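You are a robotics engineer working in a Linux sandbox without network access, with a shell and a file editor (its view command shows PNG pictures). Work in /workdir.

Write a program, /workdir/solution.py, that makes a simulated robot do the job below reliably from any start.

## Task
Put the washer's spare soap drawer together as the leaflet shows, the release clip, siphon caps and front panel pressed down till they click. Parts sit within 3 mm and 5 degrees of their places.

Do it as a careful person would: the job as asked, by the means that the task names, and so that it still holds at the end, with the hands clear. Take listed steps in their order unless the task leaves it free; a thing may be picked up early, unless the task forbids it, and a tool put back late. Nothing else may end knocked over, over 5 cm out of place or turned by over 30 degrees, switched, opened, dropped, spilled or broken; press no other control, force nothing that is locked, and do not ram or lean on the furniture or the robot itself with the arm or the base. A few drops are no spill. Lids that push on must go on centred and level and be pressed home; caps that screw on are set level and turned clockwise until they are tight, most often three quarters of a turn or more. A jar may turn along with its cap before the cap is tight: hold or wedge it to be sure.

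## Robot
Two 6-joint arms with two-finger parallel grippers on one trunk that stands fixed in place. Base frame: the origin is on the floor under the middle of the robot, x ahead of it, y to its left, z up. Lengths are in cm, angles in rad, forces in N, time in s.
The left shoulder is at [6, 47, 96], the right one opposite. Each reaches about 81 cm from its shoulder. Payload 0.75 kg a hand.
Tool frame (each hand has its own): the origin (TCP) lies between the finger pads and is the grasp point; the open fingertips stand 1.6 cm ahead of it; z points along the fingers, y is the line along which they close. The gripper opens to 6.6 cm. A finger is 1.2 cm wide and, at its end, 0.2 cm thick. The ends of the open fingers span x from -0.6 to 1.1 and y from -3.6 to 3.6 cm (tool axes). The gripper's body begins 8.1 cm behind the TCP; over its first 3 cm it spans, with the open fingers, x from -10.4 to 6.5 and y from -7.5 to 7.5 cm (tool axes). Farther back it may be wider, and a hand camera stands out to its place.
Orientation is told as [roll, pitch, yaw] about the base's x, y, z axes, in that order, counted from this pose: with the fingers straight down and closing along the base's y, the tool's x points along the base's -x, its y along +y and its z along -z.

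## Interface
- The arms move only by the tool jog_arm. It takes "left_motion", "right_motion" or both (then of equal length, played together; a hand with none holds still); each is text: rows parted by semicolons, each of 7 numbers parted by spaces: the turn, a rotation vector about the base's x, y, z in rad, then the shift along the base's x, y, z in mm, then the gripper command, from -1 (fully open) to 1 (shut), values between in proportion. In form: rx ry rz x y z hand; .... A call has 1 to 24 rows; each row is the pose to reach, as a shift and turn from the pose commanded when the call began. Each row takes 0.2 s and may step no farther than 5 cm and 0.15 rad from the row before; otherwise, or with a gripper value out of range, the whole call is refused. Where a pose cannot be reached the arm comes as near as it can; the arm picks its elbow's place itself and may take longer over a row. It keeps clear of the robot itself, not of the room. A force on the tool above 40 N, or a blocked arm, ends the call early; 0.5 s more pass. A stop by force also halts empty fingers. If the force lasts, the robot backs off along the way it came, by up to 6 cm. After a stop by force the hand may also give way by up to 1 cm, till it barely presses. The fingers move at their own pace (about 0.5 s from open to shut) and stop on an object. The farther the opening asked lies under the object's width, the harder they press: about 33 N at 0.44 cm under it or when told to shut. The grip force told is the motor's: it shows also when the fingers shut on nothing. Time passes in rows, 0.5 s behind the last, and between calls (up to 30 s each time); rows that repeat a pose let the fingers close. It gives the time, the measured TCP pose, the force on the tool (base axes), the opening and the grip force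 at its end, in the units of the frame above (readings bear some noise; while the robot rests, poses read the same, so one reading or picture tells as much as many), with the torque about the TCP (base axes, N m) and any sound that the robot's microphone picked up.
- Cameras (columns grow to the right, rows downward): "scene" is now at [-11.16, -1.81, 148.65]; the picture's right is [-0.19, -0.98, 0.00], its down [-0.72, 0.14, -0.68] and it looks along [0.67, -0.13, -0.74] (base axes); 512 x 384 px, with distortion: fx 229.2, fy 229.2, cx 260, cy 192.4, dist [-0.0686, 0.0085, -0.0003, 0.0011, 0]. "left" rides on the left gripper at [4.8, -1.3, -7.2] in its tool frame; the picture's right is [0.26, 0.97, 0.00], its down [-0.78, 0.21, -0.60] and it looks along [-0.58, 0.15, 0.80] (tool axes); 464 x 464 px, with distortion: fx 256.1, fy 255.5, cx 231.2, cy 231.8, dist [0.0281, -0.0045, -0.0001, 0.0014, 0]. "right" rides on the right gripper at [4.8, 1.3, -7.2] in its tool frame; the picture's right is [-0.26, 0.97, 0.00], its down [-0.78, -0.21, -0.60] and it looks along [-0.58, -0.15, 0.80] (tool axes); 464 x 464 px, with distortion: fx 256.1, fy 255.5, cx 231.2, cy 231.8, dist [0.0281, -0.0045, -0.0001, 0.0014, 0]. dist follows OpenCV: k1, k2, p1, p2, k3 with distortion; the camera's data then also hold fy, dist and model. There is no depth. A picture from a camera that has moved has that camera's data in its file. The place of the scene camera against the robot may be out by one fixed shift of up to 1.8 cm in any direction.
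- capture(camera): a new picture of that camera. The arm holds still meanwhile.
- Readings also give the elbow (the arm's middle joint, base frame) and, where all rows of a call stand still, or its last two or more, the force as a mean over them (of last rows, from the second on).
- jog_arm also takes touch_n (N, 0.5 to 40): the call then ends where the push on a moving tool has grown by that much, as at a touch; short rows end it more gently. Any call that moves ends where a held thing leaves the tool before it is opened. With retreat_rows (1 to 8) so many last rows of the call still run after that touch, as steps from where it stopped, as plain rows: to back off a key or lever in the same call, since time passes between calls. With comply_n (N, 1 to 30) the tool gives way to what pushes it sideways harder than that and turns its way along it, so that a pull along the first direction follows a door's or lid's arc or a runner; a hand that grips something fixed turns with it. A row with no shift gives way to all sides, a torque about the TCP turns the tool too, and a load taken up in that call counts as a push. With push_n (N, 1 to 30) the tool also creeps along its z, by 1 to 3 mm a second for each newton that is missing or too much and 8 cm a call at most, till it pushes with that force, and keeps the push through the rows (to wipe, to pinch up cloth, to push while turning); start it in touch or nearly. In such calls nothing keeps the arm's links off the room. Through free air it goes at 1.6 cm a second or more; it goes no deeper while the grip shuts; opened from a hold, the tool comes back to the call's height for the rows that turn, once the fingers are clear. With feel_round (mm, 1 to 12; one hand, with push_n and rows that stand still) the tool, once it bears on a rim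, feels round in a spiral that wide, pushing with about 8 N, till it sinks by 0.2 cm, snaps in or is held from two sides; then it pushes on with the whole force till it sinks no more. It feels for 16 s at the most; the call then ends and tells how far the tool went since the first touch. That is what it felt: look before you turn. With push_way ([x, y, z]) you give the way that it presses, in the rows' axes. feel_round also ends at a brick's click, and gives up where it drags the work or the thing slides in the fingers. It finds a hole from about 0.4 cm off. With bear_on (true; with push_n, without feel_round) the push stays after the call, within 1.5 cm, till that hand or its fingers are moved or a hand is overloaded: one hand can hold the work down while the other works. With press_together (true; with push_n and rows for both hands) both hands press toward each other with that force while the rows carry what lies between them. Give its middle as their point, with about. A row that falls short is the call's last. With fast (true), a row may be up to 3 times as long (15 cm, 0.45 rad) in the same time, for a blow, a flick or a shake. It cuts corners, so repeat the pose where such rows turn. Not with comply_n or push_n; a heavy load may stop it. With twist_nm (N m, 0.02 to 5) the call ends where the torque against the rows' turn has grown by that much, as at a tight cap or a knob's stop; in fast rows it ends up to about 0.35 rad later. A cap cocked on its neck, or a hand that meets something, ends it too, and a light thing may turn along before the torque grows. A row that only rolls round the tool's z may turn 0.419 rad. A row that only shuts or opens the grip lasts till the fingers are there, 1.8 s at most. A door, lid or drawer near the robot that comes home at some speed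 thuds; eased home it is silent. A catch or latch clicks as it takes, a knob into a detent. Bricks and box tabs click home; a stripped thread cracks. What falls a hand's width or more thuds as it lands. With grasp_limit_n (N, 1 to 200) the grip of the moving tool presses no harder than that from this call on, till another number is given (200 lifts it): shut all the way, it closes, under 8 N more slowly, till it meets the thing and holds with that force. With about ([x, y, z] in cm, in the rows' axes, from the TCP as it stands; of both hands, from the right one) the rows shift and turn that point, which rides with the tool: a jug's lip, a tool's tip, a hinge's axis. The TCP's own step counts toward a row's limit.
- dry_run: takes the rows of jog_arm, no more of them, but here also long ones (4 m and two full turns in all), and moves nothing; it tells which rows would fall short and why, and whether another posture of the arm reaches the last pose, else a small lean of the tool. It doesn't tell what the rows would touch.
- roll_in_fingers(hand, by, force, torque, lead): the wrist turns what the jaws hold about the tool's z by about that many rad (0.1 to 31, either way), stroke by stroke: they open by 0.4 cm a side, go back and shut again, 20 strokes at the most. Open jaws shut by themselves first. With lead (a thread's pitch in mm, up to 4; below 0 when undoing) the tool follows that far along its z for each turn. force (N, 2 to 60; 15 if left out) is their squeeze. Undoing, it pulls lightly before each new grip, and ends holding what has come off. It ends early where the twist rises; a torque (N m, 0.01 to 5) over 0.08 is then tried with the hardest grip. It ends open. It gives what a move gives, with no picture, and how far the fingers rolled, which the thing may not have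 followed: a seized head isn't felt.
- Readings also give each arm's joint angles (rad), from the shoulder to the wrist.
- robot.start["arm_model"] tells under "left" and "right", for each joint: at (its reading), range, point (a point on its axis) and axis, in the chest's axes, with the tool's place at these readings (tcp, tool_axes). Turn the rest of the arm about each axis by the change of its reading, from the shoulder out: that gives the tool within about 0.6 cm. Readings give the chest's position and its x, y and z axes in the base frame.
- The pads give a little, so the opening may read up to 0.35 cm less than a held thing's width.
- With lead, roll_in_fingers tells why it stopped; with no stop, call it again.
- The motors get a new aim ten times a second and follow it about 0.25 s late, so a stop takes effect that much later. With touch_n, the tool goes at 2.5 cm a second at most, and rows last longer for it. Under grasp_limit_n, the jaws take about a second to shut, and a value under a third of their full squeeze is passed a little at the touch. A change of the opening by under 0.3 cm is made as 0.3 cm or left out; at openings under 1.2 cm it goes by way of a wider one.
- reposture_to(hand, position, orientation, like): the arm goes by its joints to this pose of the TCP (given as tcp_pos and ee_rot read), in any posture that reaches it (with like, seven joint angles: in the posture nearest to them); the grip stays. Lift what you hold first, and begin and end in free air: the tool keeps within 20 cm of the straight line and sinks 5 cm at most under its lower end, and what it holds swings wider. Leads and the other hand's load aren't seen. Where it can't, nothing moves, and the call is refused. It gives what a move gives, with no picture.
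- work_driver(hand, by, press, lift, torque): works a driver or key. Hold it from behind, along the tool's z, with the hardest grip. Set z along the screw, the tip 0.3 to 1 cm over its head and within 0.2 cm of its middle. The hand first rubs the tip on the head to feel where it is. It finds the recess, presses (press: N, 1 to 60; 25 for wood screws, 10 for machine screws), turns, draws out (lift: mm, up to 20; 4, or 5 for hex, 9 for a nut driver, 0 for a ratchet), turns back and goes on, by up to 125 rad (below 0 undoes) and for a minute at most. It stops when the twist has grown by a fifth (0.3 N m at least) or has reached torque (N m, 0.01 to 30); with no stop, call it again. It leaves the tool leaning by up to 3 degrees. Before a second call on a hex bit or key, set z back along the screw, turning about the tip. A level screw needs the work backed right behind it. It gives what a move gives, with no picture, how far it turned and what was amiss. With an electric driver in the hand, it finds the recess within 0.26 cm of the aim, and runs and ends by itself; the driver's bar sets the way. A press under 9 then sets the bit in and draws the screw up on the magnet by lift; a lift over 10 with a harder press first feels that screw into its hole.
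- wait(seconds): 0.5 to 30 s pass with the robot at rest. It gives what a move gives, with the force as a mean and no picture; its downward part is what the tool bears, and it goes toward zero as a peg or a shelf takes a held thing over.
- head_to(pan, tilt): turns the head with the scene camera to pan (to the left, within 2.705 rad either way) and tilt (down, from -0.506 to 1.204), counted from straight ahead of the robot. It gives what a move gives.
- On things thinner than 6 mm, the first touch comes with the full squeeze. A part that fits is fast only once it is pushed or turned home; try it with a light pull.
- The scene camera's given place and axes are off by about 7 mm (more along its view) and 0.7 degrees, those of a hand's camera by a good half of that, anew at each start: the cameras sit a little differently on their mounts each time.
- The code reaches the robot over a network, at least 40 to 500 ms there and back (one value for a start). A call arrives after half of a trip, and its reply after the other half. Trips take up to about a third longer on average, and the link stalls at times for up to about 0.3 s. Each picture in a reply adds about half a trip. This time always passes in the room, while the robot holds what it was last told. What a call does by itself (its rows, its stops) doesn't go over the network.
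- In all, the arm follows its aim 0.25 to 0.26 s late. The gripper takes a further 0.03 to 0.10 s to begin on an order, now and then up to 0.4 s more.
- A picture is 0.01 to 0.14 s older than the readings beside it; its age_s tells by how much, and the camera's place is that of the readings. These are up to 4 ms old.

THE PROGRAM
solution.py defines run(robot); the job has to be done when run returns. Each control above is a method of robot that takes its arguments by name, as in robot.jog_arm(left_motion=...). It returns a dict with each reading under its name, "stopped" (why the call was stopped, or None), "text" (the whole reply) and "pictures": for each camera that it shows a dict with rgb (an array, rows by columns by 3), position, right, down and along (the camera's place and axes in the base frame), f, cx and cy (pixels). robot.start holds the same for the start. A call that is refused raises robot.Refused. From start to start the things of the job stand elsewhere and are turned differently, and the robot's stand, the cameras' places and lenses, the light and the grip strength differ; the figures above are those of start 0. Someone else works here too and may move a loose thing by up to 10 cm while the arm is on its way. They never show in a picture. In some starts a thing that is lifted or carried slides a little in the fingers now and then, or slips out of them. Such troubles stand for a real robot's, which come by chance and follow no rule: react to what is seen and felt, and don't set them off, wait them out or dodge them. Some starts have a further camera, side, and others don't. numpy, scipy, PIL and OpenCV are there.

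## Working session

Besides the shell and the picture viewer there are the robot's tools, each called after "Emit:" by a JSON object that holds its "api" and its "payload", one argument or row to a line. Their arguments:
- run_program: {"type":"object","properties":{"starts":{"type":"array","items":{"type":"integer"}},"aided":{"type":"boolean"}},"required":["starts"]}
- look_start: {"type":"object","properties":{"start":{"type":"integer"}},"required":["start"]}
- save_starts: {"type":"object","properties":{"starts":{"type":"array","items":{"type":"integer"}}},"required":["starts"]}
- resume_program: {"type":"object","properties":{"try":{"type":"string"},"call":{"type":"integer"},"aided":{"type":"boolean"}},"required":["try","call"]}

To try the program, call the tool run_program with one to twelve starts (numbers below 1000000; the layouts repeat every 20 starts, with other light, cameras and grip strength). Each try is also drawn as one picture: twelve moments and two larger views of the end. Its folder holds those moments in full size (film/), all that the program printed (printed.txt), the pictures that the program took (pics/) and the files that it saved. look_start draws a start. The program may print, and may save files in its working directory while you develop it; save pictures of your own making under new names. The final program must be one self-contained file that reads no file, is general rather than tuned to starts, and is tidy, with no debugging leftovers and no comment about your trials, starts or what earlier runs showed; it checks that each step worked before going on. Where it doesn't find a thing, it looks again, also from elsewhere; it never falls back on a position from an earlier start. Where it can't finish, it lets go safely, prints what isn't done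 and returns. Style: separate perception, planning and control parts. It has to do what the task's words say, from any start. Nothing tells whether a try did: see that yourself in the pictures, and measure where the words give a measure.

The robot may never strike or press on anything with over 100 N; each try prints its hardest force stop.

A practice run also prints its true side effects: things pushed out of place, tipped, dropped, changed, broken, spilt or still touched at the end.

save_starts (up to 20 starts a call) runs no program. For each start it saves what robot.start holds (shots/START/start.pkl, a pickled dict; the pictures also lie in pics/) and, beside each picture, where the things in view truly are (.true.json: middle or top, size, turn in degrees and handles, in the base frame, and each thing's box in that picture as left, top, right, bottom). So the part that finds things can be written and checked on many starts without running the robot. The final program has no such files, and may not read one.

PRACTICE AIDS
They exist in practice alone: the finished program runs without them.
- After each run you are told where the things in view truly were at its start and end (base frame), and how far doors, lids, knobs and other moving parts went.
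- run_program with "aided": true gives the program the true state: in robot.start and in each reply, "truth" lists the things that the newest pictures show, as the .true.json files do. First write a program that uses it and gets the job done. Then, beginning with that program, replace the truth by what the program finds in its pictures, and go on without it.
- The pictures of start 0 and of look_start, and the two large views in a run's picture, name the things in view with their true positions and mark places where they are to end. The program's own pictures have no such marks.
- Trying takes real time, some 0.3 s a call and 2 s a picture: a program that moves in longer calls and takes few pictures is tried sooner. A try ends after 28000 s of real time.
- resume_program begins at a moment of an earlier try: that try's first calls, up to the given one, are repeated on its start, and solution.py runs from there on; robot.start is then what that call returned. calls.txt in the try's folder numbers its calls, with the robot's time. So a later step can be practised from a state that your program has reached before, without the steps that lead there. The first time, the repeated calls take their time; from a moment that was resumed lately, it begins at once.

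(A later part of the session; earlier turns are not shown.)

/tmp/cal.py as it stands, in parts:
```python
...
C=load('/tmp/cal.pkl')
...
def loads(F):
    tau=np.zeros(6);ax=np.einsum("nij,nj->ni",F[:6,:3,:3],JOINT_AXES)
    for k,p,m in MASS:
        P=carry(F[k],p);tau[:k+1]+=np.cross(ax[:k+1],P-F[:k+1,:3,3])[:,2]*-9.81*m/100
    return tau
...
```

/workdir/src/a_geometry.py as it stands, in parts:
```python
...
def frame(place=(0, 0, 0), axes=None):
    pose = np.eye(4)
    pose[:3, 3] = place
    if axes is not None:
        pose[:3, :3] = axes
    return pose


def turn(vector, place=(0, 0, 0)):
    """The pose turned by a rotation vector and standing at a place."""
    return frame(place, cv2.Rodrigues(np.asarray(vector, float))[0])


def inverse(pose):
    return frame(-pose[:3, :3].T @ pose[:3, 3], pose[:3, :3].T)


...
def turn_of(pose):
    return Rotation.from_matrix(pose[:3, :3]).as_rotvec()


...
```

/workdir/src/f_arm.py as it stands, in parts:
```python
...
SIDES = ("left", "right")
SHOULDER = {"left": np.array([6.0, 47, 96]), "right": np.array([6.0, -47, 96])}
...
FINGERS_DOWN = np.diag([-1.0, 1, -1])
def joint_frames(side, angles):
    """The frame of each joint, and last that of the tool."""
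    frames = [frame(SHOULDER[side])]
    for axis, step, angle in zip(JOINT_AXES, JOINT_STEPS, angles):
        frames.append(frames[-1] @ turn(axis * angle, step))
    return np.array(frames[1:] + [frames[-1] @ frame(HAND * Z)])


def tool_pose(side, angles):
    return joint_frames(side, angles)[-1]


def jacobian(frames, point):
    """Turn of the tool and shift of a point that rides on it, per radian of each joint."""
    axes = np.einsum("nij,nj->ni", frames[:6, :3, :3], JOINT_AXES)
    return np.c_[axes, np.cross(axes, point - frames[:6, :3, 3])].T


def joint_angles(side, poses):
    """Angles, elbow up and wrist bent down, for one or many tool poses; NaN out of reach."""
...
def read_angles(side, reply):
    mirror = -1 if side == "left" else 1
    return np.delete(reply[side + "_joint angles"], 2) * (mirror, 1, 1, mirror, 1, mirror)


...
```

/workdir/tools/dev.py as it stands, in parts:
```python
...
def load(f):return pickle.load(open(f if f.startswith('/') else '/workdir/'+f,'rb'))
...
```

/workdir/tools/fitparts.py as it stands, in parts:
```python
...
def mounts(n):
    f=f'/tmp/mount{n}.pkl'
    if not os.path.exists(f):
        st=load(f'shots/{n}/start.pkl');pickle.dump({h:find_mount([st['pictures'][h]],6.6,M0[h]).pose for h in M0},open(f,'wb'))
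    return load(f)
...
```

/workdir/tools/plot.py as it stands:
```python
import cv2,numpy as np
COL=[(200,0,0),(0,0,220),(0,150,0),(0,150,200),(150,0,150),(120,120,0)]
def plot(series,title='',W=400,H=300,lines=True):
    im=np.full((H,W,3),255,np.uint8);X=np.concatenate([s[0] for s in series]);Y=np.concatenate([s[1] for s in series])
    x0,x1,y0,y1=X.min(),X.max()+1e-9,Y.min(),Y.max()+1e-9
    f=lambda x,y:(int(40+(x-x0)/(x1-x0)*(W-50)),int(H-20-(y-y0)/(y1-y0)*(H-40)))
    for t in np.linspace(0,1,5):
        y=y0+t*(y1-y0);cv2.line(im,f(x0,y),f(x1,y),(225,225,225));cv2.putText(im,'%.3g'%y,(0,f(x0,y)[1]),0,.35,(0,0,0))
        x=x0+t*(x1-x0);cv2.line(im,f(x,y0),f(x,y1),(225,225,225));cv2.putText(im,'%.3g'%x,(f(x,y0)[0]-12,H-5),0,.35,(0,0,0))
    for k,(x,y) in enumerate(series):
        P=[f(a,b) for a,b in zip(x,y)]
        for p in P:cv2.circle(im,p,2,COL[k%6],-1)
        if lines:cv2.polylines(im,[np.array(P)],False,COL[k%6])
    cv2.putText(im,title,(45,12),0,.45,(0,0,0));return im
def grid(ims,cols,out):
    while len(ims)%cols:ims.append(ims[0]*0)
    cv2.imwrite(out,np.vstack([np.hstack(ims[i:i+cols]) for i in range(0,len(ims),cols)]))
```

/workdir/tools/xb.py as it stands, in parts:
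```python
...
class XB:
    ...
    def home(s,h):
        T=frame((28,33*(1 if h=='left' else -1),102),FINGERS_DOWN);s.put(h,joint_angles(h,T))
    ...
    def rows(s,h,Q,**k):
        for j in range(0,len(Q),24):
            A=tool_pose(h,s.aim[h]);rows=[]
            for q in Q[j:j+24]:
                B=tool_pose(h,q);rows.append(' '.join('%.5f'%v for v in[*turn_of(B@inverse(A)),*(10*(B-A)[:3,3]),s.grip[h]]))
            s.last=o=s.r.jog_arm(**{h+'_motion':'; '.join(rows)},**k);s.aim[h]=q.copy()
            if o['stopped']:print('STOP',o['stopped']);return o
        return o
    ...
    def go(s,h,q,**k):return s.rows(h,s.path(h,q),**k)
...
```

View /workdir/v/a.png

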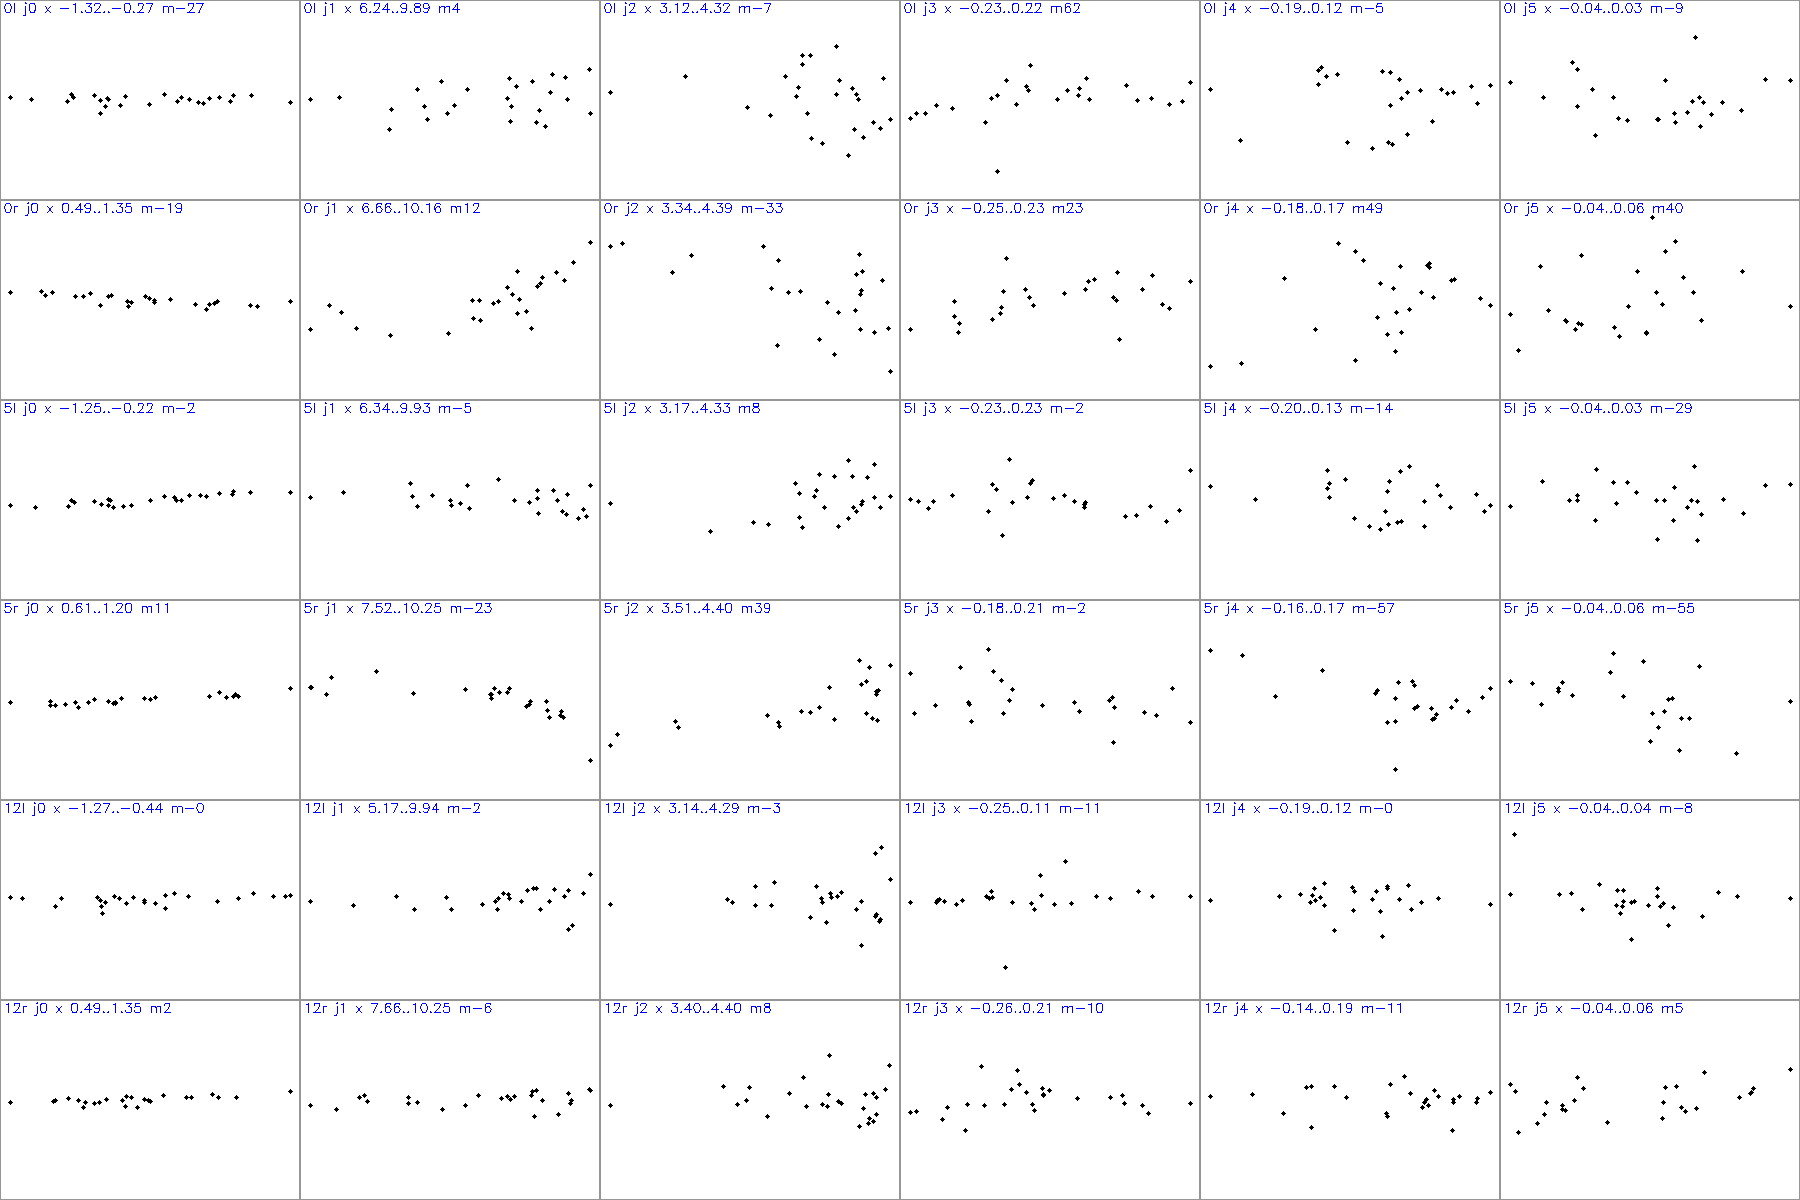

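```bash
cd /workdir && cat > /tmp/cal2.py <<'E'
exec(open('/tmp/cal.py').read().split('ims=[]')[0])
np.set_printoptions(precision=1)
def fit(n,terms,show=False):
    L=load(f'runs/008_start{n}/log.pkl');obs=[]
    for i,(hand,tool,vp,T,T0,sh,cnt) in enumerate(C[n]):
        if sh<.64:continue
        q=joint_angles(hand,tool);prev=read_angles(hand,L[i-1]['read']) if i else q
        obs.append((hand,q,inverse(vp)@T,T0,loads(joint_frames(hand,q)),np.sign(q-prev),int(np.abs(T0-C[n][0][4]).max()>.1)))
    S=dict(off=(6,.05),mr=(3,.005),mt=(3,.2),flex=(6,.01),back=(6,.01),gain=(6,.02),bt=(3,.5),br=(3,.02),len=(3,.3),sin=(12,.02),gb=(6,.01),tcp=(3,.5),tr=(3,.05))
    sig=np.concatenate([[S[t][1]]*S[t][0] for t in terms]);N=len(sig)
    def unpack(x):
        d={t:np.zeros(S[t][0]) for t in S};k=0
        for t in terms:d[t]=x[k:k+S[t][0]];k+=S[t][0]
        return d
    def res(x,raw=False):
        P={h:unpack(x[6+i*N:6+(i+1)*N]*sig) for i,h in enumerate(SIDES)};r=[]
        for h,q,CB,T0,tau,dr,e in obs:
            p=P[h];qq=q+p['off']+p['flex']*tau+p['back']*dr+p['gain']*(q-(0,.6,1.3,0,1,0))+p['sin'][:6]*np.sin(q)+p['sin'][6:]*np.cos(q)+p['gb']*np.tanh(tau/.03)
            F=joint_frames(h,qq);T=F[-1].copy();T[:3,3]+=p['len'][0]*F[1,:3,2]+p['len'][1]*F[2,:3,2]+p['len'][2]*F[5,:3,2]
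            T=frame(SHOULDER[h]+p['bt'])@turn(p['br'])@frame(-SHOULDER[h])@T@turn(p['tr'],p['tcp'])@MT[h]@turn(p['mr'],p['mt'])
            B=T0@turn(Z*x[3*e]*.005,(x[3*e+1]*.03,x[3*e+2]*.03,0));E=inverse(B)@T@CB;r.append(np.r_[turn_of(E)/.003,E[:3,3]/.05])
        return np.array(r) if raw else np.r_[np.ravel(r),x]
    MT=mounts(n);s=least_squares(res,np.zeros(6+2*N),loss='soft_l1',f_scale=2,max_nfev=12);r=res(s.x,True)*([3]*3+[.5]*3)
    print(n,terms,'rms mrad/mm',np.sqrt((r**2).mean(0)),'med',np.median(np.abs(r),0))
    if show:
        for i,h in enumerate(SIDES):print('  ',h,{t:v*(1e3 if S[t][1]<.1 else 10) for t,v in unpack(s.x[6+i*N:6+(i+1)*N]*sig).items() if t in terms})
if __name__=='__main__':
    b=['off','mr','mt']
    for n in (0,):
        fit(n,b,True)
        for t in(['flex'],['back'],['gain'],['bt','br'],['len'],['sin'],['gb'],['tcp','tr']):fit(n,b+t,True)
E
time python3 /tmp/cal2.py
```

```text
0 ['off', 'mr', 'mt'] rms mrad/mm [6.2 3.8 2.3 0.6 0.6 0.6] med [4.  2.7 1.7 0.3 0.3 0.4]
   left {'off': array([-23.9,   2.1,   0.4,  61.7, -12.8,  -5.2]), 'mr': array([-1. , -2.3, -1.9]), 'mt': array([ 0.2,  0.3, -1. ])}
   right {'off': array([-13.8,   5.1, -13.6,  19.4,  36.4,  45.7]), 'mr': array([-0.6, -2.9, -1.6]), 'mt': array([ 0.1, -0.4, -0.2])}
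0 ['off', 'mr', 'mt', 'flex'] rms mrad/mm [7.3 4.9 5.3 0.7 0.6 0.5] med [5.1 3.7 4.9 0.3 0.4 0.3]
   left {'off': array([-23.2,  -0.9,   3.1,  60.4, -13.4,  -6.5]), 'mr': array([-0.4, -0.6, -0.5]), 'mt': array([-0. ,  0.2, -0.2]), 'flex': array([ 0. ,  0. , -0.1,  0.2,  0. ,  0. ])}
   right {'off': array([-13.3,   6.1,  -6.1,  18. ,  36.7,  44. ]), 'mr': array([ 0.1, -1.2, -0.3]), 'mt': array([-0.3, -0.2,  0.1]), 'flex': array([ 0. , -0.1, -2. , -0.2,  0.1, -0. ])}
0 ['off', 'mr', 'mt', 'back'] rms mrad/mm [6.9 4.7 4.6 0.6 0.6 0.6] med [5.2 3.8 4.  0.3 0.3 0.4]
   left {'off': array([-23.5,   0. ,   2. ,  60.7, -13. ,  -7. ]), 'mr': array([-0.6, -1.1, -0.9]), 'mt': array([-0.1,  0.3, -0.3]), 'back': array([ 0.2,  0.2,  0.5,  0.3,  0.6, -0.2])}
   right {'off': array([-13.6,   5.3, -13.9,  18.8,  36.5,  43.8]), 'mr': array([ 0. , -1.8, -0.6]), 'mt': array([-0.4, -0.3,  0. ]), 'back': array([-0.2, -0. ,  1. ,  0.6,  0.1,  0.7])}
0 ['off', 'mr', 'mt', 'gain'] rms mrad/mm [5.9 3.8 2.7 0.5 0.5 0.5] med [3.9 3.  2.  0.3 0.4 0.3]
   left {'off': array([-22.5,   1.9,  -1.1,  61.7, -11. ,  -5.5]), 'mr': array([-1.1, -2.3, -1.8]), 'mt': array([ 0.2,  0.2, -0.6]), 'gain': array([ 1.9,  3.9,  3.9, -0.4,  2.1,  0.5])}
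   right {'off': array([-12.2,   8. , -17.9,  19.1,  38.3,  46.8]), 'mr': array([-0.8, -2.6, -1.4]), 'mt': array([ 0.2, -0.3, -0.6]), 'gain': array([-1.7,  4.3,  6.1, -0.5,  1.8,  1.5])}
0 ['off', 'mr', 'mt', 'bt', 'br'] rms mrad/mm [2.  2.4 1.5 0.5 0.4 0.5] med [1.3 1.6 0.7 0.2 0.2 0.3]
   left {'off': array([-15.4,   1.1,   1.3,  60.8, -13.7,  -3.3]), 'mr': array([-0.6, -1.1, -1. ]), 'mt': array([ 0.2,  0.3, -0.7]), 'bt': array([-2.6, -3.2,  1.5]), 'br': array([ 3.9, -0.6, -2.5])}
   right {'off': array([-7.1, -2.5, -2.1, 17.9, 35.2, 48.2]), 'mr': array([ 0.4, -2.6, -1.5]), 'mt': array([ 0.4,  0.1, -0.7]), 'bt': array([6.1, 0.1, 2. ]), 'br': array([ 0.8,  6.5, -1.1])}
0 ['off', 'mr', 'mt', 'len'] rms mrad/mm [4.2 3.5 2.9 0.5 0.5 0.5] med [3.2 2.7 2.3 0.3 0.4 0.3]
   left {'off': array([-23.9,   2.1,   1.4,  61.7, -12.5,  -5.8]), 'mr': array([-0.6, -2.2, -1.7]), 'mt': array([ 0.1, -0. , -0.5]), 'len': array([ 0.6,  0.3, -0.8])}
   right {'off': array([-13.8,   1. ,  -5.1,  19.6,  36.7,  46.6]), 'mr': array([-0.6, -2.7, -1.5]), 'mt': array([ 0.2, -0.3, -0.1]), 'len': array([2.3, 1.6, 0.3])}
0 ['off', 'mr', 'mt', 'sin'] rms mrad/mm [7.6 4.8 5.1 0.7 0.5 0.5] med [5.8 3.6 4.8 0.4 0.4 0.3]
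   left {'off': array([-20.4,  -0. ,   0.9,  57.3,  -9.7,  -6.8]), 'mr': array([-0.4, -0.6, -0.6]), 'mt': array([-0. ,  0.2, -0.1]), 'sin': array([ 3.8,  0.7,  0.3, -1.5, -1.3,  1. , -0.9, -0.5, -1.3,  4.5, -1.4,  0.2])}
   right {'off': array([-11.7,   4.6, -12. ,  17.1,  31.7,  43.6]), 'mr': array([ 0.1, -1.3, -0.3]), 'mt': array([-0.3, -0.2, -0. ]), 'sin': array([-2.8,  0.7, -0.8, -0. ,  3. ,  0.2,  0.9,  0.2, -3.3,  1.2,  3.2,  1.2])}
0 ['off', 'mr', 'mt', 'gb'] rms mrad/mm [6.2 3.9 2.3 0.6 0.6 0.6] med [3.9 3.  1.7 0.3 0.3 0.4]
   left {'off': array([-24. ,   1.9,   0.5,  61.8, -12.8,  -5.2]), 'mr': array([-1. , -2.3, -1.9]), 'mt': array([ 0.2,  0.3, -1. ]), 'gb': array([ 0. ,  0.1,  0. ,  0.1, -0.3,  0.2])}
   right {'off': array([-13.8,   5.3, -13.2,  19.4,  36.4,  45.8]), 'mr': array([-0.7, -2.9, -1.6]), 'mt': array([ 0.2, -0.4, -0.3]), 'gb': array([ 0. ,  0.2, -0.5, -0.5, -0.5, -0.3])}
0 ['off', 'mr', 'mt', 'tcp', 'tr'] rms mrad/mm [7.  4.1 2.7 0.6 0.6 0.6] med [4.5 3.2 2.1 0.4 0.3 0.4]
   left {'off': array([-24. ,   3.2,  -0.7,  61.8, -12.3,  -3.7]), 'mr': array([-0. , -0. , -0.1]), 'mt': array([ 0. ,  0.1, -0.2]), 'tcp': array([ 0.5,  0. , -1.2]), 'tr': array([ 4.5, -2.6, -3.7])}
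   right {'off': array([-13.9,   4.6, -12.8,  19.2,  36.2,  22. ]), 'mr': array([ 0. , -0.2,  0.1]), 'mt': array([ 0. , -0.1, -0. ]), 'tcp': array([0.4, 0.2, 0.2]), 'tr': array([ 6. ,  0.2, 22. ])}
real	0m34.611s
user	0m42.464s
sys	0m0.196s
```

```bash
cd /workdir && python3 - <<'E'
s=open('/tmp/cal2.py').read()
s=s.replace("s=least_squares(res,np.zeros(6+2*N),loss='soft_l1',f_scale=2,max_nfev=12);","s=GN(res,np.zeros(6+2*N));")
s=s.replace("def fit(n,","""class GN:
    def __init__(s,f,x):
        for it in range(3):
            r=f(x);J=np.array([(f(x+1e-4*e)-r)/1e-4 for e in np.eye(len(x))]).T;d=np.zeros(len(x));w=np.ones(len(r))
            for k in range(5):
                d=-np.linalg.solve(J.T*w@J,J.T@(w*r));w=1/(1+((r+J@d)/2)**2);w[-len(x):]=1
            x=x+d
        s.x=x
def fit(n,""")
s=s[:s.index("if __name__")]+"""
b=['off','mr','mt','bt']
for n in (0,5,12):
    fit(n,b,True)
    for t in(['br'],['flex'],['back'],['gain'],['len']):fit(n,b+t,True if n==5 else False)
"""
open('/tmp/cal2.py','w').write(s)
E
time python3 /tmp/cal2.py
```

```text
0 ['off', 'mr', 'mt', 'bt'] rms mrad/mm [2.4 2.7 1.3 0.5 0.4 0.5] med [1.6 1.5 0.7 0.3 0.2 0.2]
   left {'off': array([-16.5,   3.2,   0.9,  61.9, -13.4,   0.1]), 'mr': array([-0.8, -0.2, -0.2]), 'mt': array([ 0.2,  0.4, -1.4]), 'bt': array([-2.8, -3.5,  0.6])}
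   right {'off': array([-2.4,  4.7, -5.7, 20.3, 35. , 53.6]), 'mr': array([ 0.8, -1.3, -0.6]), 'mt': array([ 0.7,  0.1, -0.8]), 'bt': array([ 8.1, -2.4,  2.8])}
0 ['off', 'mr', 'mt', 'bt', 'br'] rms mrad/mm [1.9 2.4 1.3 0.5 0.4 0.5] med [1.5 1.6 0.7 0.3 0.2 0.3]
0 ['off', 'mr', 'mt', 'bt', 'flex'] rms mrad/mm [2.3 2.7 1.3 0.5 0.4 0.5] med [1.7 1.7 0.8 0.3 0.2 0.3]
0 ['off', 'mr', 'mt', 'bt', 'back'] rms mrad/mm [2.3 2.6 1.1 0.4 0.4 0.5] med [1.5 1.7 0.6 0.3 0.2 0.2]
0 ['off', 'mr', 'mt', 'bt', 'gain'] rms mrad/mm [2.3 2.8 1.2 0.5 0.4 0.4] med [1.6 1.9 0.5 0.3 0.2 0.3]
0 ['off', 'mr', 'mt', 'bt', 'len'] rms mrad/mm [2.3 2.7 1.3 0.5 0.4 0.5] med [1.6 1.5 0.7 0.3 0.2 0.2]
5 ['off', 'mr', 'mt', 'bt'] rms mrad/mm [2.7 3.2 1.6 0.4 0.4 0.5] med [1.9 1.8 0.9 0.3 0.2 0.3]
   left {'off': array([  9.5,   1.7,   1.4,  -6.5, -16. , -18.7]), 'mr': array([1.7, 1. , 0.5]), 'mt': array([ 0.2,  0.5, -0.7]), 'bt': array([-4.2, -2.9,  1.1])}
   right {'off': array([  0.2,   4.1,  -1.2,   0.9, -46.8, -64.4]), 'mr': array([-0.1, -1.2, -1.7]), 'mt': array([-0. ,  0.6, -1.5]), 'bt': array([-7.1, -0.4,  1.2])}
5 ['off', 'mr', 'mt', 'bt', 'br'] rms mrad/mm [1.8 2.8 1.6 0.4 0.3 0.4] med [1.2 1.8 0.9 0.2 0.2 0.3]
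   left {'off': array([  4.5,  10.2,  -1. ,  -8.6, -16.4, -22.3]), 'mr': array([ 1.1,  0.3, -0.1]), 'mt': array([ 0.2,  0.4, -1.1]), 'bt': array([-3.4, -1.2,  1.2]), 'br': array([-0.1, -8.2,  0.7])}
   right {'off': array([  3.6,   1.1,  -1.5,   2.5, -46.6, -60.1]), 'mr': array([-0.3, -0.1, -0.9]), 'mt': array([ 0. ,  0.4, -1.2]), 'bt': array([-5.7, -1.8,  1.6]), 'br': array([-5.5, -1.5,  0.6])}
5 ['off', 'mr', 'mt', 'bt', 'flex'] rms mrad/mm [2.5 3.2 1.6 0.4 0.3 0.5] med [1.9 1.6 0.8 0.3 0.2 0.3]
   left {'off': array([  9.3,   4.8,   1.2,  -6.6, -15.3, -18.7]), 'mr': array([1.2, 1.1, 0.5]), 'mt': array([ 0.2,  0.5, -1.1]), 'flex': array([ 0. , -0.1, -0.6, -6.9, -1.5,  3.5]), 'bt': array([-4.5, -2.5,  0.9])}
   right {'off': array([  0.8,   8.5,  -2.8,   0.5, -46.9, -63.6]), 'mr': array([ 0.3, -1. , -1.5]), 'mt': array([-0. ,  0.4, -0.9]), 'flex': array([ 0. , -0.3,  0.2,  6.6, -5. ,  2.6]), 'bt': array([-7.2, -0.9,  2.3])}
5 ['off', 'mr', 'mt', 'bt', 'back'] rms mrad/mm [2.6 3.2 1.6 0.4 0.4 0.5] med [2.  1.8 0.9 0.3 0.2 0.3]
   left {'off': array([  9.3,   1.9,   1.1,  -6.7, -15.8, -18.9]), 'mr': array([1.6, 1. , 0.4]), 'mt': array([ 0.2,  0.5, -0.9]), 'back': array([0.2, 0.2, 0.3, 0.8, 0.5, 0.1]), 'bt': array([-4.2, -2.8,  0.9])}
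   right {'off': array([  0.2,   3.8,  -1.1,   0.9, -46.6, -64.5]), 'mr': array([-0.1, -1.3, -1.7]), 'mt': array([-0.1,  0.6, -1.5]), 'back': array([0. , 0.2, 0.3, 0.1, 0.2, 0.5]), 'bt': array([-7.1, -0.4,  1. ])}
5 ['off', 'mr', 'mt', 'bt', 'gain'] rms mrad/mm [2.5 3.3 1.6 0.4 0.3 0.5] med [1.9 2.  0.9 0.3 0.2 0.3]
   left {'off': array([  9.4,   5. ,  -3.4,  -6.7, -14.6, -19. ]), 'mr': array([0.7, 1. , 0.4]), 'mt': array([ 0.2,  0.5, -1. ]), 'gain': array([0.1, 1.6, 3. , 1.7, 2. , 0.3]), 'bt': array([-4.7, -2.3,  1. ])}
   right {'off': array([ -1.1,   5. ,  -3.5,   0.8, -45.2, -64. ]), 'mr': array([-0.1, -1.1, -1.6]), 'mt': array([-0. ,  0.5, -1. ]), 'gain': array([ 1.8,  2.2,  2.9, -1. ,  1.9,  0.9]), 'bt': array([-7.4, -0.9,  1.5])}
5 ['off', 'mr', 'mt', 'bt', 'len'] rms mrad/mm [2.7 3.2 1.6 0.4 0.4 0.5] med [2.  1.8 1.  0.3 0.2 0.3]
   left {'off': array([  9.5,   1.5,   1.6,  -6.6, -15.9, -18.6]), 'mr': array([1.8, 1.1, 0.5]), 'mt': array([0.2, 0.2, 0. ]), 'bt': array([-4.9, -2.3,  1. ]), 'len': array([ 0.9,  0.3, -0.2])}
   right {'off': array([  0.2,   4.5,  -1.7,   0.9, -46.7, -64.4]), 'mr': array([-0. , -1.2, -1.7]), 'mt': array([-0.1, -0. , -0.6]), 'bt': array([-7.4, -0.8,  1.6]), 'len': array([-0.2,  0.5, -1. ])}
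12 ['off', 'mr', 'mt', 'bt'] rms mrad/mm [2.3 2.1 1.8 0.4 0.4 0.4] med [1.5 1.3 0.9 0.2 0.2 0.3]
   left {'off': array([ 6.9,  1.1, -1.6, -9.5, -8.4, -2.9]), 'mr': array([0.1, 0.1, 0. ]), 'mt': array([-0. ,  0.3, -1.1]), 'bt': array([-2.8, -1.8,  0.8])}
   right {'off': array([  3.4,  -0.6,   5.6,  -6.5, -14.8,   4. ]), 'mr': array([-0.4, -2. , -1.5]), 'mt': array([ 0.2,  0. , -0.9]), 'bt': array([ 0.2, -0.7,  1.4])}
12 ['off', 'mr', 'mt', 'bt', 'br'] rms mrad/mm [2.1 1.8 1.8 0.4 0.4 0.4] med [1.2 1.1 0.9 0.2 0.2 0.3]
12 ['off', 'mr', 'mt', 'bt', 'flex'] rms mrad/mm [2.2 2.  1.8 0.4 0.4 0.4] med [1.5 1.3 0.8 0.2 0.2 0.3]
12 ['off', 'mr', 'mt', 'bt', 'back'] rms mrad/mm [2.1 2.  1.8 0.4 0.4 0.4] med [1.5 1.3 1.  0.2 0.2 0.3]
12 ['off', 'mr', 'mt', 'bt', 'gain'] rms mrad/mm [2.2 2.  1.8 0.4 0.4 0.4] med [1.4 1.4 0.9 0.2 0.2 0.3]
12 ['off', 'mr', 'mt', 'bt', 'len'] rms mrad/mm [2.3 2.1 1.8 0.4 0.4 0.4] med [1.5 1.3 0.9 0.2 0.2 0.3]
real	0m16.685s
user	0m21.237s
sys	0m0.188s
```

```bash
cd /workdir
cat > tools/x2.py <<'E'
def run(robot):
    b=XB(robot);rng=np.random.default_rng(1);data=[]
    for h in SIDES:b.home(h)
    for h,T in(('left',frame((50,7,90))@turn(-Z*.3)@turn(-Y*.5)@frame(axes=FINGERS_DOWN)),('right',frame((42,-8,90))@turn(Z*.3)@turn(-Y*.15)@frame(axes=FINGERS_DOWN))):
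        q0=joint_angles(h,T);b.go(h,q0)
        for name,kick,prof in(('a',np.array([12,-45,-25,30,40,25]),[1,1,0]),('b',np.array([12,-45,-25,30,40,25]),[1,1,.5,0]),('c',np.array([12,-45,-25,30,40,25]),[1,1,.5,.2,.07,0]),('d',np.array([24,-60,-40,60,70,40]),[1,1,.5,0])):
            for k in range(10):
                q=q0+rng.uniform(-1,1,6)*.008
                o=b.rows(h,[q+kick*1e-3*s for s in prof]);a=b.q(h);t=o['time_s']
                b.last=robot.wait(seconds=1.0);data.append((h,name,q,a,b.q(h),b.last[h+'_mean force'],b.last[h+'_ft_torque']))
        b.home(h)
    pickle.dump(data,open('rep.pkl','wb'))
E
cat src/a_geometry.py src/f_arm.py tools/xb.py tools/x2.py > solution.py
```

```text
(no output)
```

Emit:
{"api": "run_program", "payload": {
  "starts": [3,7],
  "aided": true
}}

```text
start 3: the program crashed; ended at 105 s after 64 calls; force stops 0; side effects: none; picture: runs/009_start3/film.png
truly, at the start (base frame, cm): soap drawer body middle [49.1, 7.1, 76.4], turned -87.0 degrees; softener insert middle [42.0, 25.6, 75.9], turned 54.0 degrees; bleach insert middle [31.1, 18.1, 75.9], turned -136.0 degrees; liquid detergent gate middle [58.6, 27.3, 76.8], turned 79.0 degrees; siphon cap middle [53.4, -4.7, 76.4], turned 18.0 degrees; siphon cap middle [46.4, -16.9, 76.4], turned -20.0 degrees; release clip middle [62.2, -16.2, 75.1], turned -43.0 degrees; drawer front panel middle [31.9, 1.9, 77.6], turned -113.0 degrees; almond nougat box middle [35.0, 35.0, 75.3], turned -88.0 degrees; saffron tin middle [49.5, 35.5, 75.2], turned -95.0 degrees; olive soap box middle [34.0, 43.8, 75.7], turned -88.0 degrees; sewing kit tin middle [48.0, 44.0, 75.2], turned -92.0 degrees; soap drawer leaflet middle [77.5, 5.7, 87.3], turned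 -90.0 degrees
truly, at the end (base frame, cm): soap drawer body middle [49.1, 7.1, 76.4], turned -87.0 degrees; softener insert middle [42.0, 25.6, 75.9], turned 54.0 degrees; bleach insert middle [31.1, 18.1, 75.9], turned -136.0 degrees; liquid detergent gate middle [58.6, 27.3, 76.8], turned 79.0 degrees; siphon cap middle [53.4, -4.7, 76.4], turned 18.0 degrees; siphon cap middle [46.4, -16.9, 76.4], turned -20.0 degrees; release clip middle [62.2, -16.2, 75.1], turned -43.0 degrees; drawer front panel middle [31.9, 1.9, 77.6], turned -113.0 degrees; soap drawer leaflet middle [77.5, 5.7, 87.3], turned -90.0 degrees; saffron tin middle [49.5, 35.5, 75.2], turned -95.0 degrees; almond nougat box middle [35.0, 35.0, 75.3], turned -88.0 degrees; sewing kit tin middle [48.0, 44.0, 75.2], turned -92.0 degrees; olive soap box middle [34.0, 43.8, 75.7], turned -88.0 degrees
truly, parts that move: brown parcel carton right bottom flap turns from 90 (shut) to 0 (open) degrees: -0 at the start, -0 to -0 on the way, -0 at the end; brown parcel carton right wall turns from 90 (shut) to 0 (open) degrees: 2 at the start, 2 to 2 on the way, 2 at the end; brown parcel carton back bottom flap turns from 90 (shut) to 0 (open) degrees: 0 at the start, 0 to 0 on the way, 0 at the end; brown parcel carton back wall turns from 90 (shut) to 0 (open) degrees: 178 at the start, 178 to 178 on the way, 178 at the end
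Traceback (most recent call last):
  File "solution.py", line 165, in run
    o=b.rows(h,[q+kick*1e-3*s for s in prof]);a=b.q(h);t=o['time_s']
  File "solution.py", line 145, in rows
    s.last=o=s.r.jog_arm(**{h+'_motion':'; '.join(rows)},**k);s.aim[h]=q.copy()
             ~~~~~~~~~~~^^^^^^^^^^^^^^^^^^^^^^^^^^^^^^^^^^^^^
Refused: row 1 steps farther than a row can; nothing moved

start 7: the program crashed; ended at 108 s after 64 calls; force stops 0; side effects: none; picture: runs/009_start7/film.png
truly, at the start (base frame, cm): soap drawer body middle [50.1, 2.7, 76.4], turned -92.0 degrees; softener insert middle [31.5, 18.3, 75.9], turned -115.0 degrees; bleach insert middle [30.7, -13.7, 75.9], turned 168.0 degrees; liquid detergent gate middle [51.3, 21.5, 76.8], turned -20.0 degrees; siphon cap middle [42.9, -9.2, 76.4], turned 26.0 degrees; siphon cap middle [48.7, -14.7, 74.9], turned 29.0 degrees; release clip middle [62.3, -12.1, 75.1], turned 110.0 degrees; drawer front panel middle [34.1, 1.7, 77.6], turned -75.0 degrees; almond nougat box middle [35.0, 35.0, 75.3], turned -88.0 degrees; saffron tin middle [49.5, 35.5, 75.2], turned -95.0 degrees; olive soap box middle [34.0, 43.8, 75.7], turned -88.0 degrees; sewing kit tin middle [48.0, 44.0, 75.2], turned -92.0 degrees
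truly, at the end (base frame, cm): soap drawer body middle [50.1, 2.7, 76.4], turned -92.0 degrees; softener insert middle [31.5, 18.3, 75.9], turned -115.0 degrees; bleach insert middle [30.7, -13.7, 75.9], turned 168.0 degrees; liquid detergent gate middle [51.3, 21.5, 76.8], turned -20.0 degrees; siphon cap middle [42.9, -9.2, 76.4], turned 26.0 degrees; siphon cap middle [48.7, -14.7, 74.9], turned 29.0 degrees; release clip middle [62.3, -12.1, 75.1], turned 110.0 degrees; drawer front panel middle [34.1, 1.7, 77.6], turned -75.0 degrees; soap drawer leaflet middle [76.8, 4.0, 87.3], turned -92.0 degrees; saffron tin middle [49.5, 35.5, 75.2], turned -95.0 degrees; almond nougat box middle [35.0, 35.0, 75.3], turned -88.0 degrees; sewing kit tin middle [48.0, 44.0, 75.2], turned -92.0 degrees; olive soap box middle [34.0, 43.8, 75.7], turned -88.0 degrees
truly, parts that move: brown parcel carton right wall turns from 90 (shut) to 0 (open) degrees: 2 at the start, 2 to 2 on the way, 2 at the end; brown parcel carton back bottom flap turns from 90 (shut) to 0 (open) degrees: 0 at the start, 0 to 0 on the way, 0 at the end; brown parcel carton back wall turns from 90 (shut) to 0 (open) degrees: 178 at the start, 178 to 178 on the way, 178 at the end; brown parcel carton right top flap turns from 90 (shut) to 0 (open) degrees: -0 at the start, -0 to -0 on the way, -0 at the end
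Traceback (most recent call last):
  File "solution.py", line 165, in run
    o=b.rows(h,[q+kick*1e-3*s for s in prof]);a=b.q(h);t=o['time_s']
  File "solution.py", line 145, in rows
    s.last=o=s.r.jog_arm(**{h+'_motion':'; '.join(rows)},**k);s.aim[h]=q.copy()
             ~~~~~~~~~~~^^^^^^^^^^^^^^^^^^^^^^^^^^^^^^^^^^^^^
Refused: row 1 steps farther than a row can; nothing moved
```

```bash
cd /workdir && cat > /tmp/t.py <<'E'
exec(open('/workdir/tools/dev.py').read())
np.set_printoptions(precision=1)
for n in(3,7):
    D=load(f'runs/009_start{n}/rep.pkl')
    for h in SIDES:
        for name in'abcd':
            d=[x for x in D if x[0]==h and x[1]==name];e=np.array([x[3]-x[2] for x in d])*1e3;e2=np.array([x[4]-x[2] for x in d])*1e3
            P=np.array([tool_pose(h,x[4])[:3,3]-tool_pose(h,x[2])[:3,3] for x in d])*10
            print(n,h,name,'mean',e2.mean(0),'sd',e2.std(0),'creep',(e2-e).mean(0),'tcp sd mm',P.std(0),'F',np.mean([x[5] for x in d],0))
E
python3 /tmp/t.py
```

```text
Traceback (most recent call last):
  File "/tmp/t.py", line 4, in <module>
    D=load(f'runs/009_start{n}/rep.pkl')
  File "<string>", line 5, in load
FileNotFoundError: [Errno 2] No such file or directory: '/workdir/runs/009_start3/rep.pkl'
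```

```bash
cd /workdir && sed -i 's/for s in prof\]/for s in [.5]+prof]/' tools/x2.py && cat src/a_geometry.py src/f_arm.py tools/xb.py tools/x2.py > solution.py
```

```text
(no output)
```

Emit:
{"api": "run_program", "payload": {
  "starts": [3,7],
  "aided": true
}}

```text
start 3: the program ran to its end; ended at 288 s after 166 calls; force stops 0; side effects: none; picture: runs/010_start3/film.png
truly, at the start (base frame, cm): soap drawer body middle [49.1, 7.1, 76.4], turned -87.0 degrees; softener insert middle [42.0, 25.6, 75.9], turned 54.0 degrees; bleach insert middle [31.1, 18.1, 75.9], turned -136.0 degrees; liquid detergent gate middle [58.6, 27.3, 76.8], turned 79.0 degrees; siphon cap middle [53.4, -4.7, 76.4], turned 18.0 degrees; siphon cap middle [46.4, -16.9, 76.4], turned -20.0 degrees; release clip middle [62.2, -16.2, 75.1], turned -43.0 degrees; drawer front panel middle [31.9, 1.9, 77.6], turned -113.0 degrees; almond nougat box middle [35.0, 35.0, 75.3], turned -88.0 degrees; saffron tin middle [49.5, 35.5, 75.2], turned -95.0 degrees; olive soap box middle [34.0, 43.8, 75.7], turned -88.0 degrees; sewing kit tin middle [48.0, 44.0, 75.2], turned -92.0 degrees; soap drawer leaflet middle [77.5, 5.7, 87.3], turned -90.0 degrees
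truly, at the end (base frame, cm): soap drawer body middle [49.1, 7.1, 76.4], turned -87.0 degrees; softener insert middle [42.0, 25.6, 75.9], turned 54.0 degrees; bleach insert middle [31.1, 18.1, 75.9], turned -136.0 degrees; liquid detergent gate middle [58.6, 27.3, 76.8], turned 79.0 degrees; siphon cap middle [53.4, -4.7, 76.4], turned 18.0 degrees; siphon cap middle [46.4, -16.9, 76.4], turned -20.0 degrees; release clip middle [62.2, -16.2, 75.1], turned -43.0 degrees; drawer front panel middle [31.9, 1.9, 77.6], turned -113.0 degrees; almond nougat box middle [35.0, 35.0, 75.3], turned -88.0 degrees; olive soap box middle [34.0, 43.8, 75.7], turned -88.0 degrees; saffron tin middle [49.5, 35.5, 75.2], turned -95.0 degrees; sewing kit tin middle [48.0, 44.0, 75.2], turned -92.0 degrees; brown parcel carton right bottom flap middle [32.0, 59.0, 74.5], turned to -0.0 degrees (shut 90.0, open 0.0); brown parcel carton right wall middle [41.0, 59.0, 74.5], turned to 2.0 degrees (shut 90.0, open 0.0); brown parcel carton back bottom flap middle [31.6, 62.5, 75.2], turned to 0.0 degrees (shut 90.0, open 0.0); brown parcel carton back wall middle [41.0, 62.5, 75.2], turned to 178.0 degrees (shut 90.0, open 0.0)
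truly, parts that move: brown parcel carton right bottom flap turns from 90 (shut) to 0 (open) degrees: -0 at the start, -0 to -0 on the way, -0 at the end; brown parcel carton right wall turns from 90 (shut) to 0 (open) degrees: 2 at the start, 2 to 2 on the way, 2 at the end; brown parcel carton back bottom flap turns from 90 (shut) to 0 (open) degrees: 0 at the start, 0 to 0 on the way, 0 at the end; brown parcel carton back wall turns from 90 (shut) to 0 (open) degrees: 178 at the start, 178 to 178 on the way, 178 at the end

start 7: the program ran to its end; ended at 295 s after 166 calls; force stops 0; side effects: none; picture: runs/010_start7/film.png
truly, at the start (base frame, cm): soap drawer body middle [50.1, 2.7, 76.4], turned -92.0 degrees; softener insert middle [31.5, 18.3, 75.9], turned -115.0 degrees; bleach insert middle [30.7, -13.7, 75.9], turned 168.0 degrees; liquid detergent gate middle [51.3, 21.5, 76.8], turned -20.0 degrees; siphon cap middle [42.9, -9.2, 76.4], turned 26.0 degrees; siphon cap middle [48.7, -14.7, 74.9], turned 29.0 degrees; release clip middle [62.3, -12.1, 75.1], turned 110.0 degrees; drawer front panel middle [34.1, 1.7, 77.6], turned -75.0 degrees; almond nougat box middle [35.0, 35.0, 75.3], turned -88.0 degrees; saffron tin middle [49.5, 35.5, 75.2], turned -95.0 degrees; olive soap box middle [34.0, 43.8, 75.7], turned -88.0 degrees; sewing kit tin middle [48.0, 44.0, 75.2], turned -92.0 degrees
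truly, at the end (base frame, cm): soap drawer body middle [50.1, 2.7, 76.4], turned -92.0 degrees; softener insert middle [31.5, 18.3, 75.9], turned -115.0 degrees; bleach insert middle [30.7, -13.7, 75.9], turned 168.0 degrees; liquid detergent gate middle [51.3, 21.5, 76.8], turned -20.0 degrees; siphon cap middle [42.9, -9.2, 76.4], turned 26.0 degrees; siphon cap middle [48.7, -14.7, 74.9], turned 29.0 degrees; release clip middle [62.3, -12.1, 75.1], turned 110.0 degrees; drawer front panel middle [34.1, 1.7, 77.6], turned -75.0 degrees; almond nougat box middle [35.0, 35.0, 75.3], turned -88.0 degrees; olive soap box middle [34.0, 43.8, 75.7], turned -88.0 degrees; saffron tin middle [49.5, 35.5, 75.2], turned -95.0 degrees; sewing kit tin middle [48.0, 44.0, 75.2], turned -92.0 degrees; brown parcel carton right wall middle [41.0, 59.0, 74.5], turned to 2.0 degrees (shut 90.0, open 0.0); brown parcel carton back bottom flap middle [31.6, 62.5, 75.2], turned to 0.0 degrees (shut 90.0, open 0.0); brown parcel carton back wall middle [41.0, 62.5, 75.2], turned to 178.0 degrees (shut 90.0, open 0.0); brown parcel carton right top flap middle [50.0, 59.0, 74.5], turned to -0.0 degrees (shut 90.0, open 0.0)
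truly, parts that move: brown parcel carton right wall turns from 90 (shut) to 0 (open) degrees: 2 at the start, 2 to 2 on the way, 2 at the end; brown parcel carton back bottom flap turns from 90 (shut) to 0 (open) degrees: 0 at the start, 0 to 0 on the way, 0 at the end; brown parcel carton back wall turns from 90 (shut) to 0 (open) degrees: 178 at the start, 178 to 178 on the way, 178 at the end; brown parcel carton right top flap turns from 90 (shut) to 0 (open) degrees: -0 at the start, -0 to -0 on the way, -0 at the end
```

```bash
cd /workdir && sed -i 's/009_/010_/' /tmp/t.py && python3 /tmp/t.py
```

```text
3 left a mean [ 0.7  3.8  6.2  2.2  2.4 -2.2] sd [2.3 3.3 6.  3.2 4.8 3.1] creep [-0.8  0.5  2.7 -1.5 -3.2 -1.7] tcp sd mm [0.7 1.2 0.8] F [ 1.1 -1.1  3.1]
3 left b mean [ 2.1  6.5  5.3  2.4  1.1 -0.4] sd [1.3 1.9 3.4 2.8 4.  3.4] creep [-0.4  0.6  2.4 -0.5 -2.4 -1.1] tcp sd mm [0.5 0.7 0.6] F [ 0.9 -1.   3.1]
3 left c mean [ 2.1  6.6  5.3  4.3  1.6 -2.8] sd [0.9 2.6 3.  3.2 1.9 1.9] creep [-0.4  0.7  0.1  0.3  0.8 -0.8] tcp sd mm [0.6 0.7 0.9] F [ 0.2 -0.2  2.7]
3 left d mean [-0.5  8.   1.8  1.2  4.8 -0.5] sd [2.2 3.5 7.6 4.5 7.  5.2] creep [-0.2  0.6  1.8 -1.3 -1.7 -0.2] tcp sd mm [0.8 1.2 1.2] F [ 0.2 -0.4  2.9]
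3 right a mean [0.5 6.6 2.5 3.1 3.  2.9] sd [1.7 3.3 3.7 2.6 3.  2.6] creep [-0.2  2.8  0.1 -1.6 -0.2 -1.1] tcp sd mm [0.8 0.6 1.2] F [-0.6 -0.7  2.3]
3 right b mean [1.  3.9 4.7 3.9 1.3 3.1] sd [1.7 3.  5.  2.2 4.4 3.7] creep [-0.2  0.9  1.4  0.  -1.  -0.4] tcp sd mm [0.8 0.5 0.8] F [0.2 0.6 3. ]
3 right c mean [2.  5.8 3.1 3.7 0.9 2.8] sd [0.9 2.6 3.7 2.1 2.1 3.2] creep [-0.2  0.4  1.  -0.3 -0.6  0. ] tcp sd mm [0.5 0.5 0.6] F [-0.5 -0.3  2.5]
3 right d mean [-0.4  6.7  1.4  4.2  2.8  2. ] sd [2.1 4.2 7.5 2.5 4.9 3.4] creep [-0.   0.9  1.4 -1.2 -1.4  0.1] tcp sd mm [1.  1.  1.2] F [0.7 0.9 3.1]
7 left a mean [1.9 7.1 3.1 0.9 4.8 2.4] sd [1.2 1.7 2.5 3.1 3.2 4.4] creep [-0.8  1.2  2.8 -0.5 -3.2 -1.7] tcp sd mm [0.5 0.4 1. ] F [ 0.4 -0.5  3. ]
7 left b mean [1.6 8.  2.6 0.8 4.4 0.3] sd [1.3 0.9 1.5 2.6 3.4 3.3] creep [-0.2  1.1  1.2 -1.3 -1.3  0.2] tcp sd mm [0.6 0.6 0.7] F [-0.3  0.3  2.6]
7 left c mean [ 2.2  7.4  4.9  2.5  1.7 -1.6] sd [0.9 1.  1.4 2.8 1.6 2.9] creep [-0.2  0.7  0.3  0.   0.3 -0.5] tcp sd mm [0.4 0.5 0.5] F [-0.4  0.7  2.4]
7 left d mean [ 0.3  7.4  4.   3.2  4.6 -1.7] sd [1.4 2.4 4.1 2.9 3.5 3.3] creep [-0.1  1.1  1.7 -1.9 -1.6 -0.4] tcp sd mm [0.6 0.6 0.7] F [-0.3  0.1  2.7]
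7 right a mean [1.8 7.4 1.9 4.8 3.1 1.9] sd [1.2 3.4 5.4 1.4 4.2 4.1] creep [-0.9  1.2  1.7 -1.7 -1.5 -0.4] tcp sd mm [0.7 0.7 1.1] F [0.1 0.5 2.7]
7 right b mean [1.5 6.1 3.9 6.2 1.2 1.2] sd [1.2 2.1 3.8 2.4 3.4 1.8] creep [-0.3  1.5  0.7 -0.7 -1.  -0.7] tcp sd mm [0.6 0.2 0.4] F [0.2 0.4 2.8]
7 right c mean [2.3 7.8 2.4 5.1 1.9 2.3] sd [0.9 1.  1.4 2.7 2.8 2.9] creep [-0.1  0.7  0.9 -0.5 -0.1  0.2] tcp sd mm [0.3 0.4 0.7] F [-0.3 -0.   2.5]
7 right d mean [1.5 7.  0.4 4.3 4.5 3. ] sd [1.1 1.6 3.8 2.6 4.6 2.8] creep [-0.2  0.5  2.1 -1.2 -2.  -1. ] tcp sd mm [0.3 0.4 0.5] F [0.4 0.7 2.9]
```

```bash
cd /workdir && cat > /tmp/t.py <<'E'
exec(open('/workdir/tools/dev.py').read())
np.set_printoptions(precision=2)
ims=[]
for n in(0,2):
    D=load(f'runs/007_start{n}/ramp.pkl');h='left';E=[];T=[]
    for qc,r in D:
        q=read_angles(h,r);a=read_angles(h,{h+'_joint angles':qc});F=joint_frames(h,q);J=jacobian(F,F[-1,:3,3]);J[3:]/=100
        T.append(J.T@np.r_[r[h+'_ft_torque'],r[h+'_ft_force']]);E.append(q-a)
    E=np.array(E);T=np.array(T)
    for j in range(6):
        k,c=np.polyfit(E[:,j],T[:,j],1);print(n,j,'kp',round(k,1),'tau0',round(c,2),'range mrad',E[:,j].min()*1e3,E[:,j].max()*1e3,'res',np.std(T[:,j]-k*E[:,j]).round(3))
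        im=np.full((250,300,3),255,np.uint8);x=E[:,j]*1e3;y=T[:,j]
        for a,b in zip(x,y):cv2.circle(im,(int(10+280*(a-x.min())/np.ptp(x)),int(240-220*(b-y.min())/np.ptp(y))),2,(0,0,0),-1)
        cv2.putText(im,f'j{j} x {x.min():.0f}..{x.max():.0f} y {y.min():.2f}..{y.max():.2f}',(3,12),0,.45,(255,0,0),1);cv2.rectangle(im,(0,0),(299,249),(150,)*3);ims.append(im)
cv2.imwrite('v/a.png',np.vstack([np.hstack(ims[i:i+6]) for i in range(0,len(ims),6)]))
E
python3 /tmp/t.py
```

```text
0 0 kp 11.6 tau0 0.05 range mrad -5.933005618516063 8.066994381484061 res 0.376
0 1 kp 55.4 tau0 -0.77 range mrad 2.7318203746332648 43.73182037463319 res 0.718
0 2 kp 89.4 tau0 -0.48 range mrad -0.6293143700184523 17.370685629981566 res 1.435
0 3 kp 4.6 tau0 -0.02 range mrad -9.894629353091211 9.105370646908861 res 0.102
0 4 kp 66.7 tau0 0.09 range mrad -13.753050917457488 17.24694908254254 res 0.912
0 5 kp 1.9 tau0 -0.01 range mrad -8.77487055546078 7.225129444539236 res 0.042
2 0 kp 11.3 tau0 0.05 range mrad -4.933005618516062 4.066994381484057 res 0.387
2 1 kp 63.9 tau0 -1.0 range mrad 3.7318203746331546 42.7318203746333 res 0.785
2 2 kp 89.2 tau0 -0.47 range mrad -3.629314370018344 20.370685629981455 res 1.477
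2 3 kp 5.2 tau0 -0.01 range mrad -10.894629353091211 8.105370646908833 res 0.114
2 4 kp 60.1 tau0 0.04 range mrad -10.753050917457596 15.246949082542539 res 0.926
2 5 kp 3.3 tau0 -0.01 range mrad -8.77487055546078 8.225129444539236 res 0.033
```

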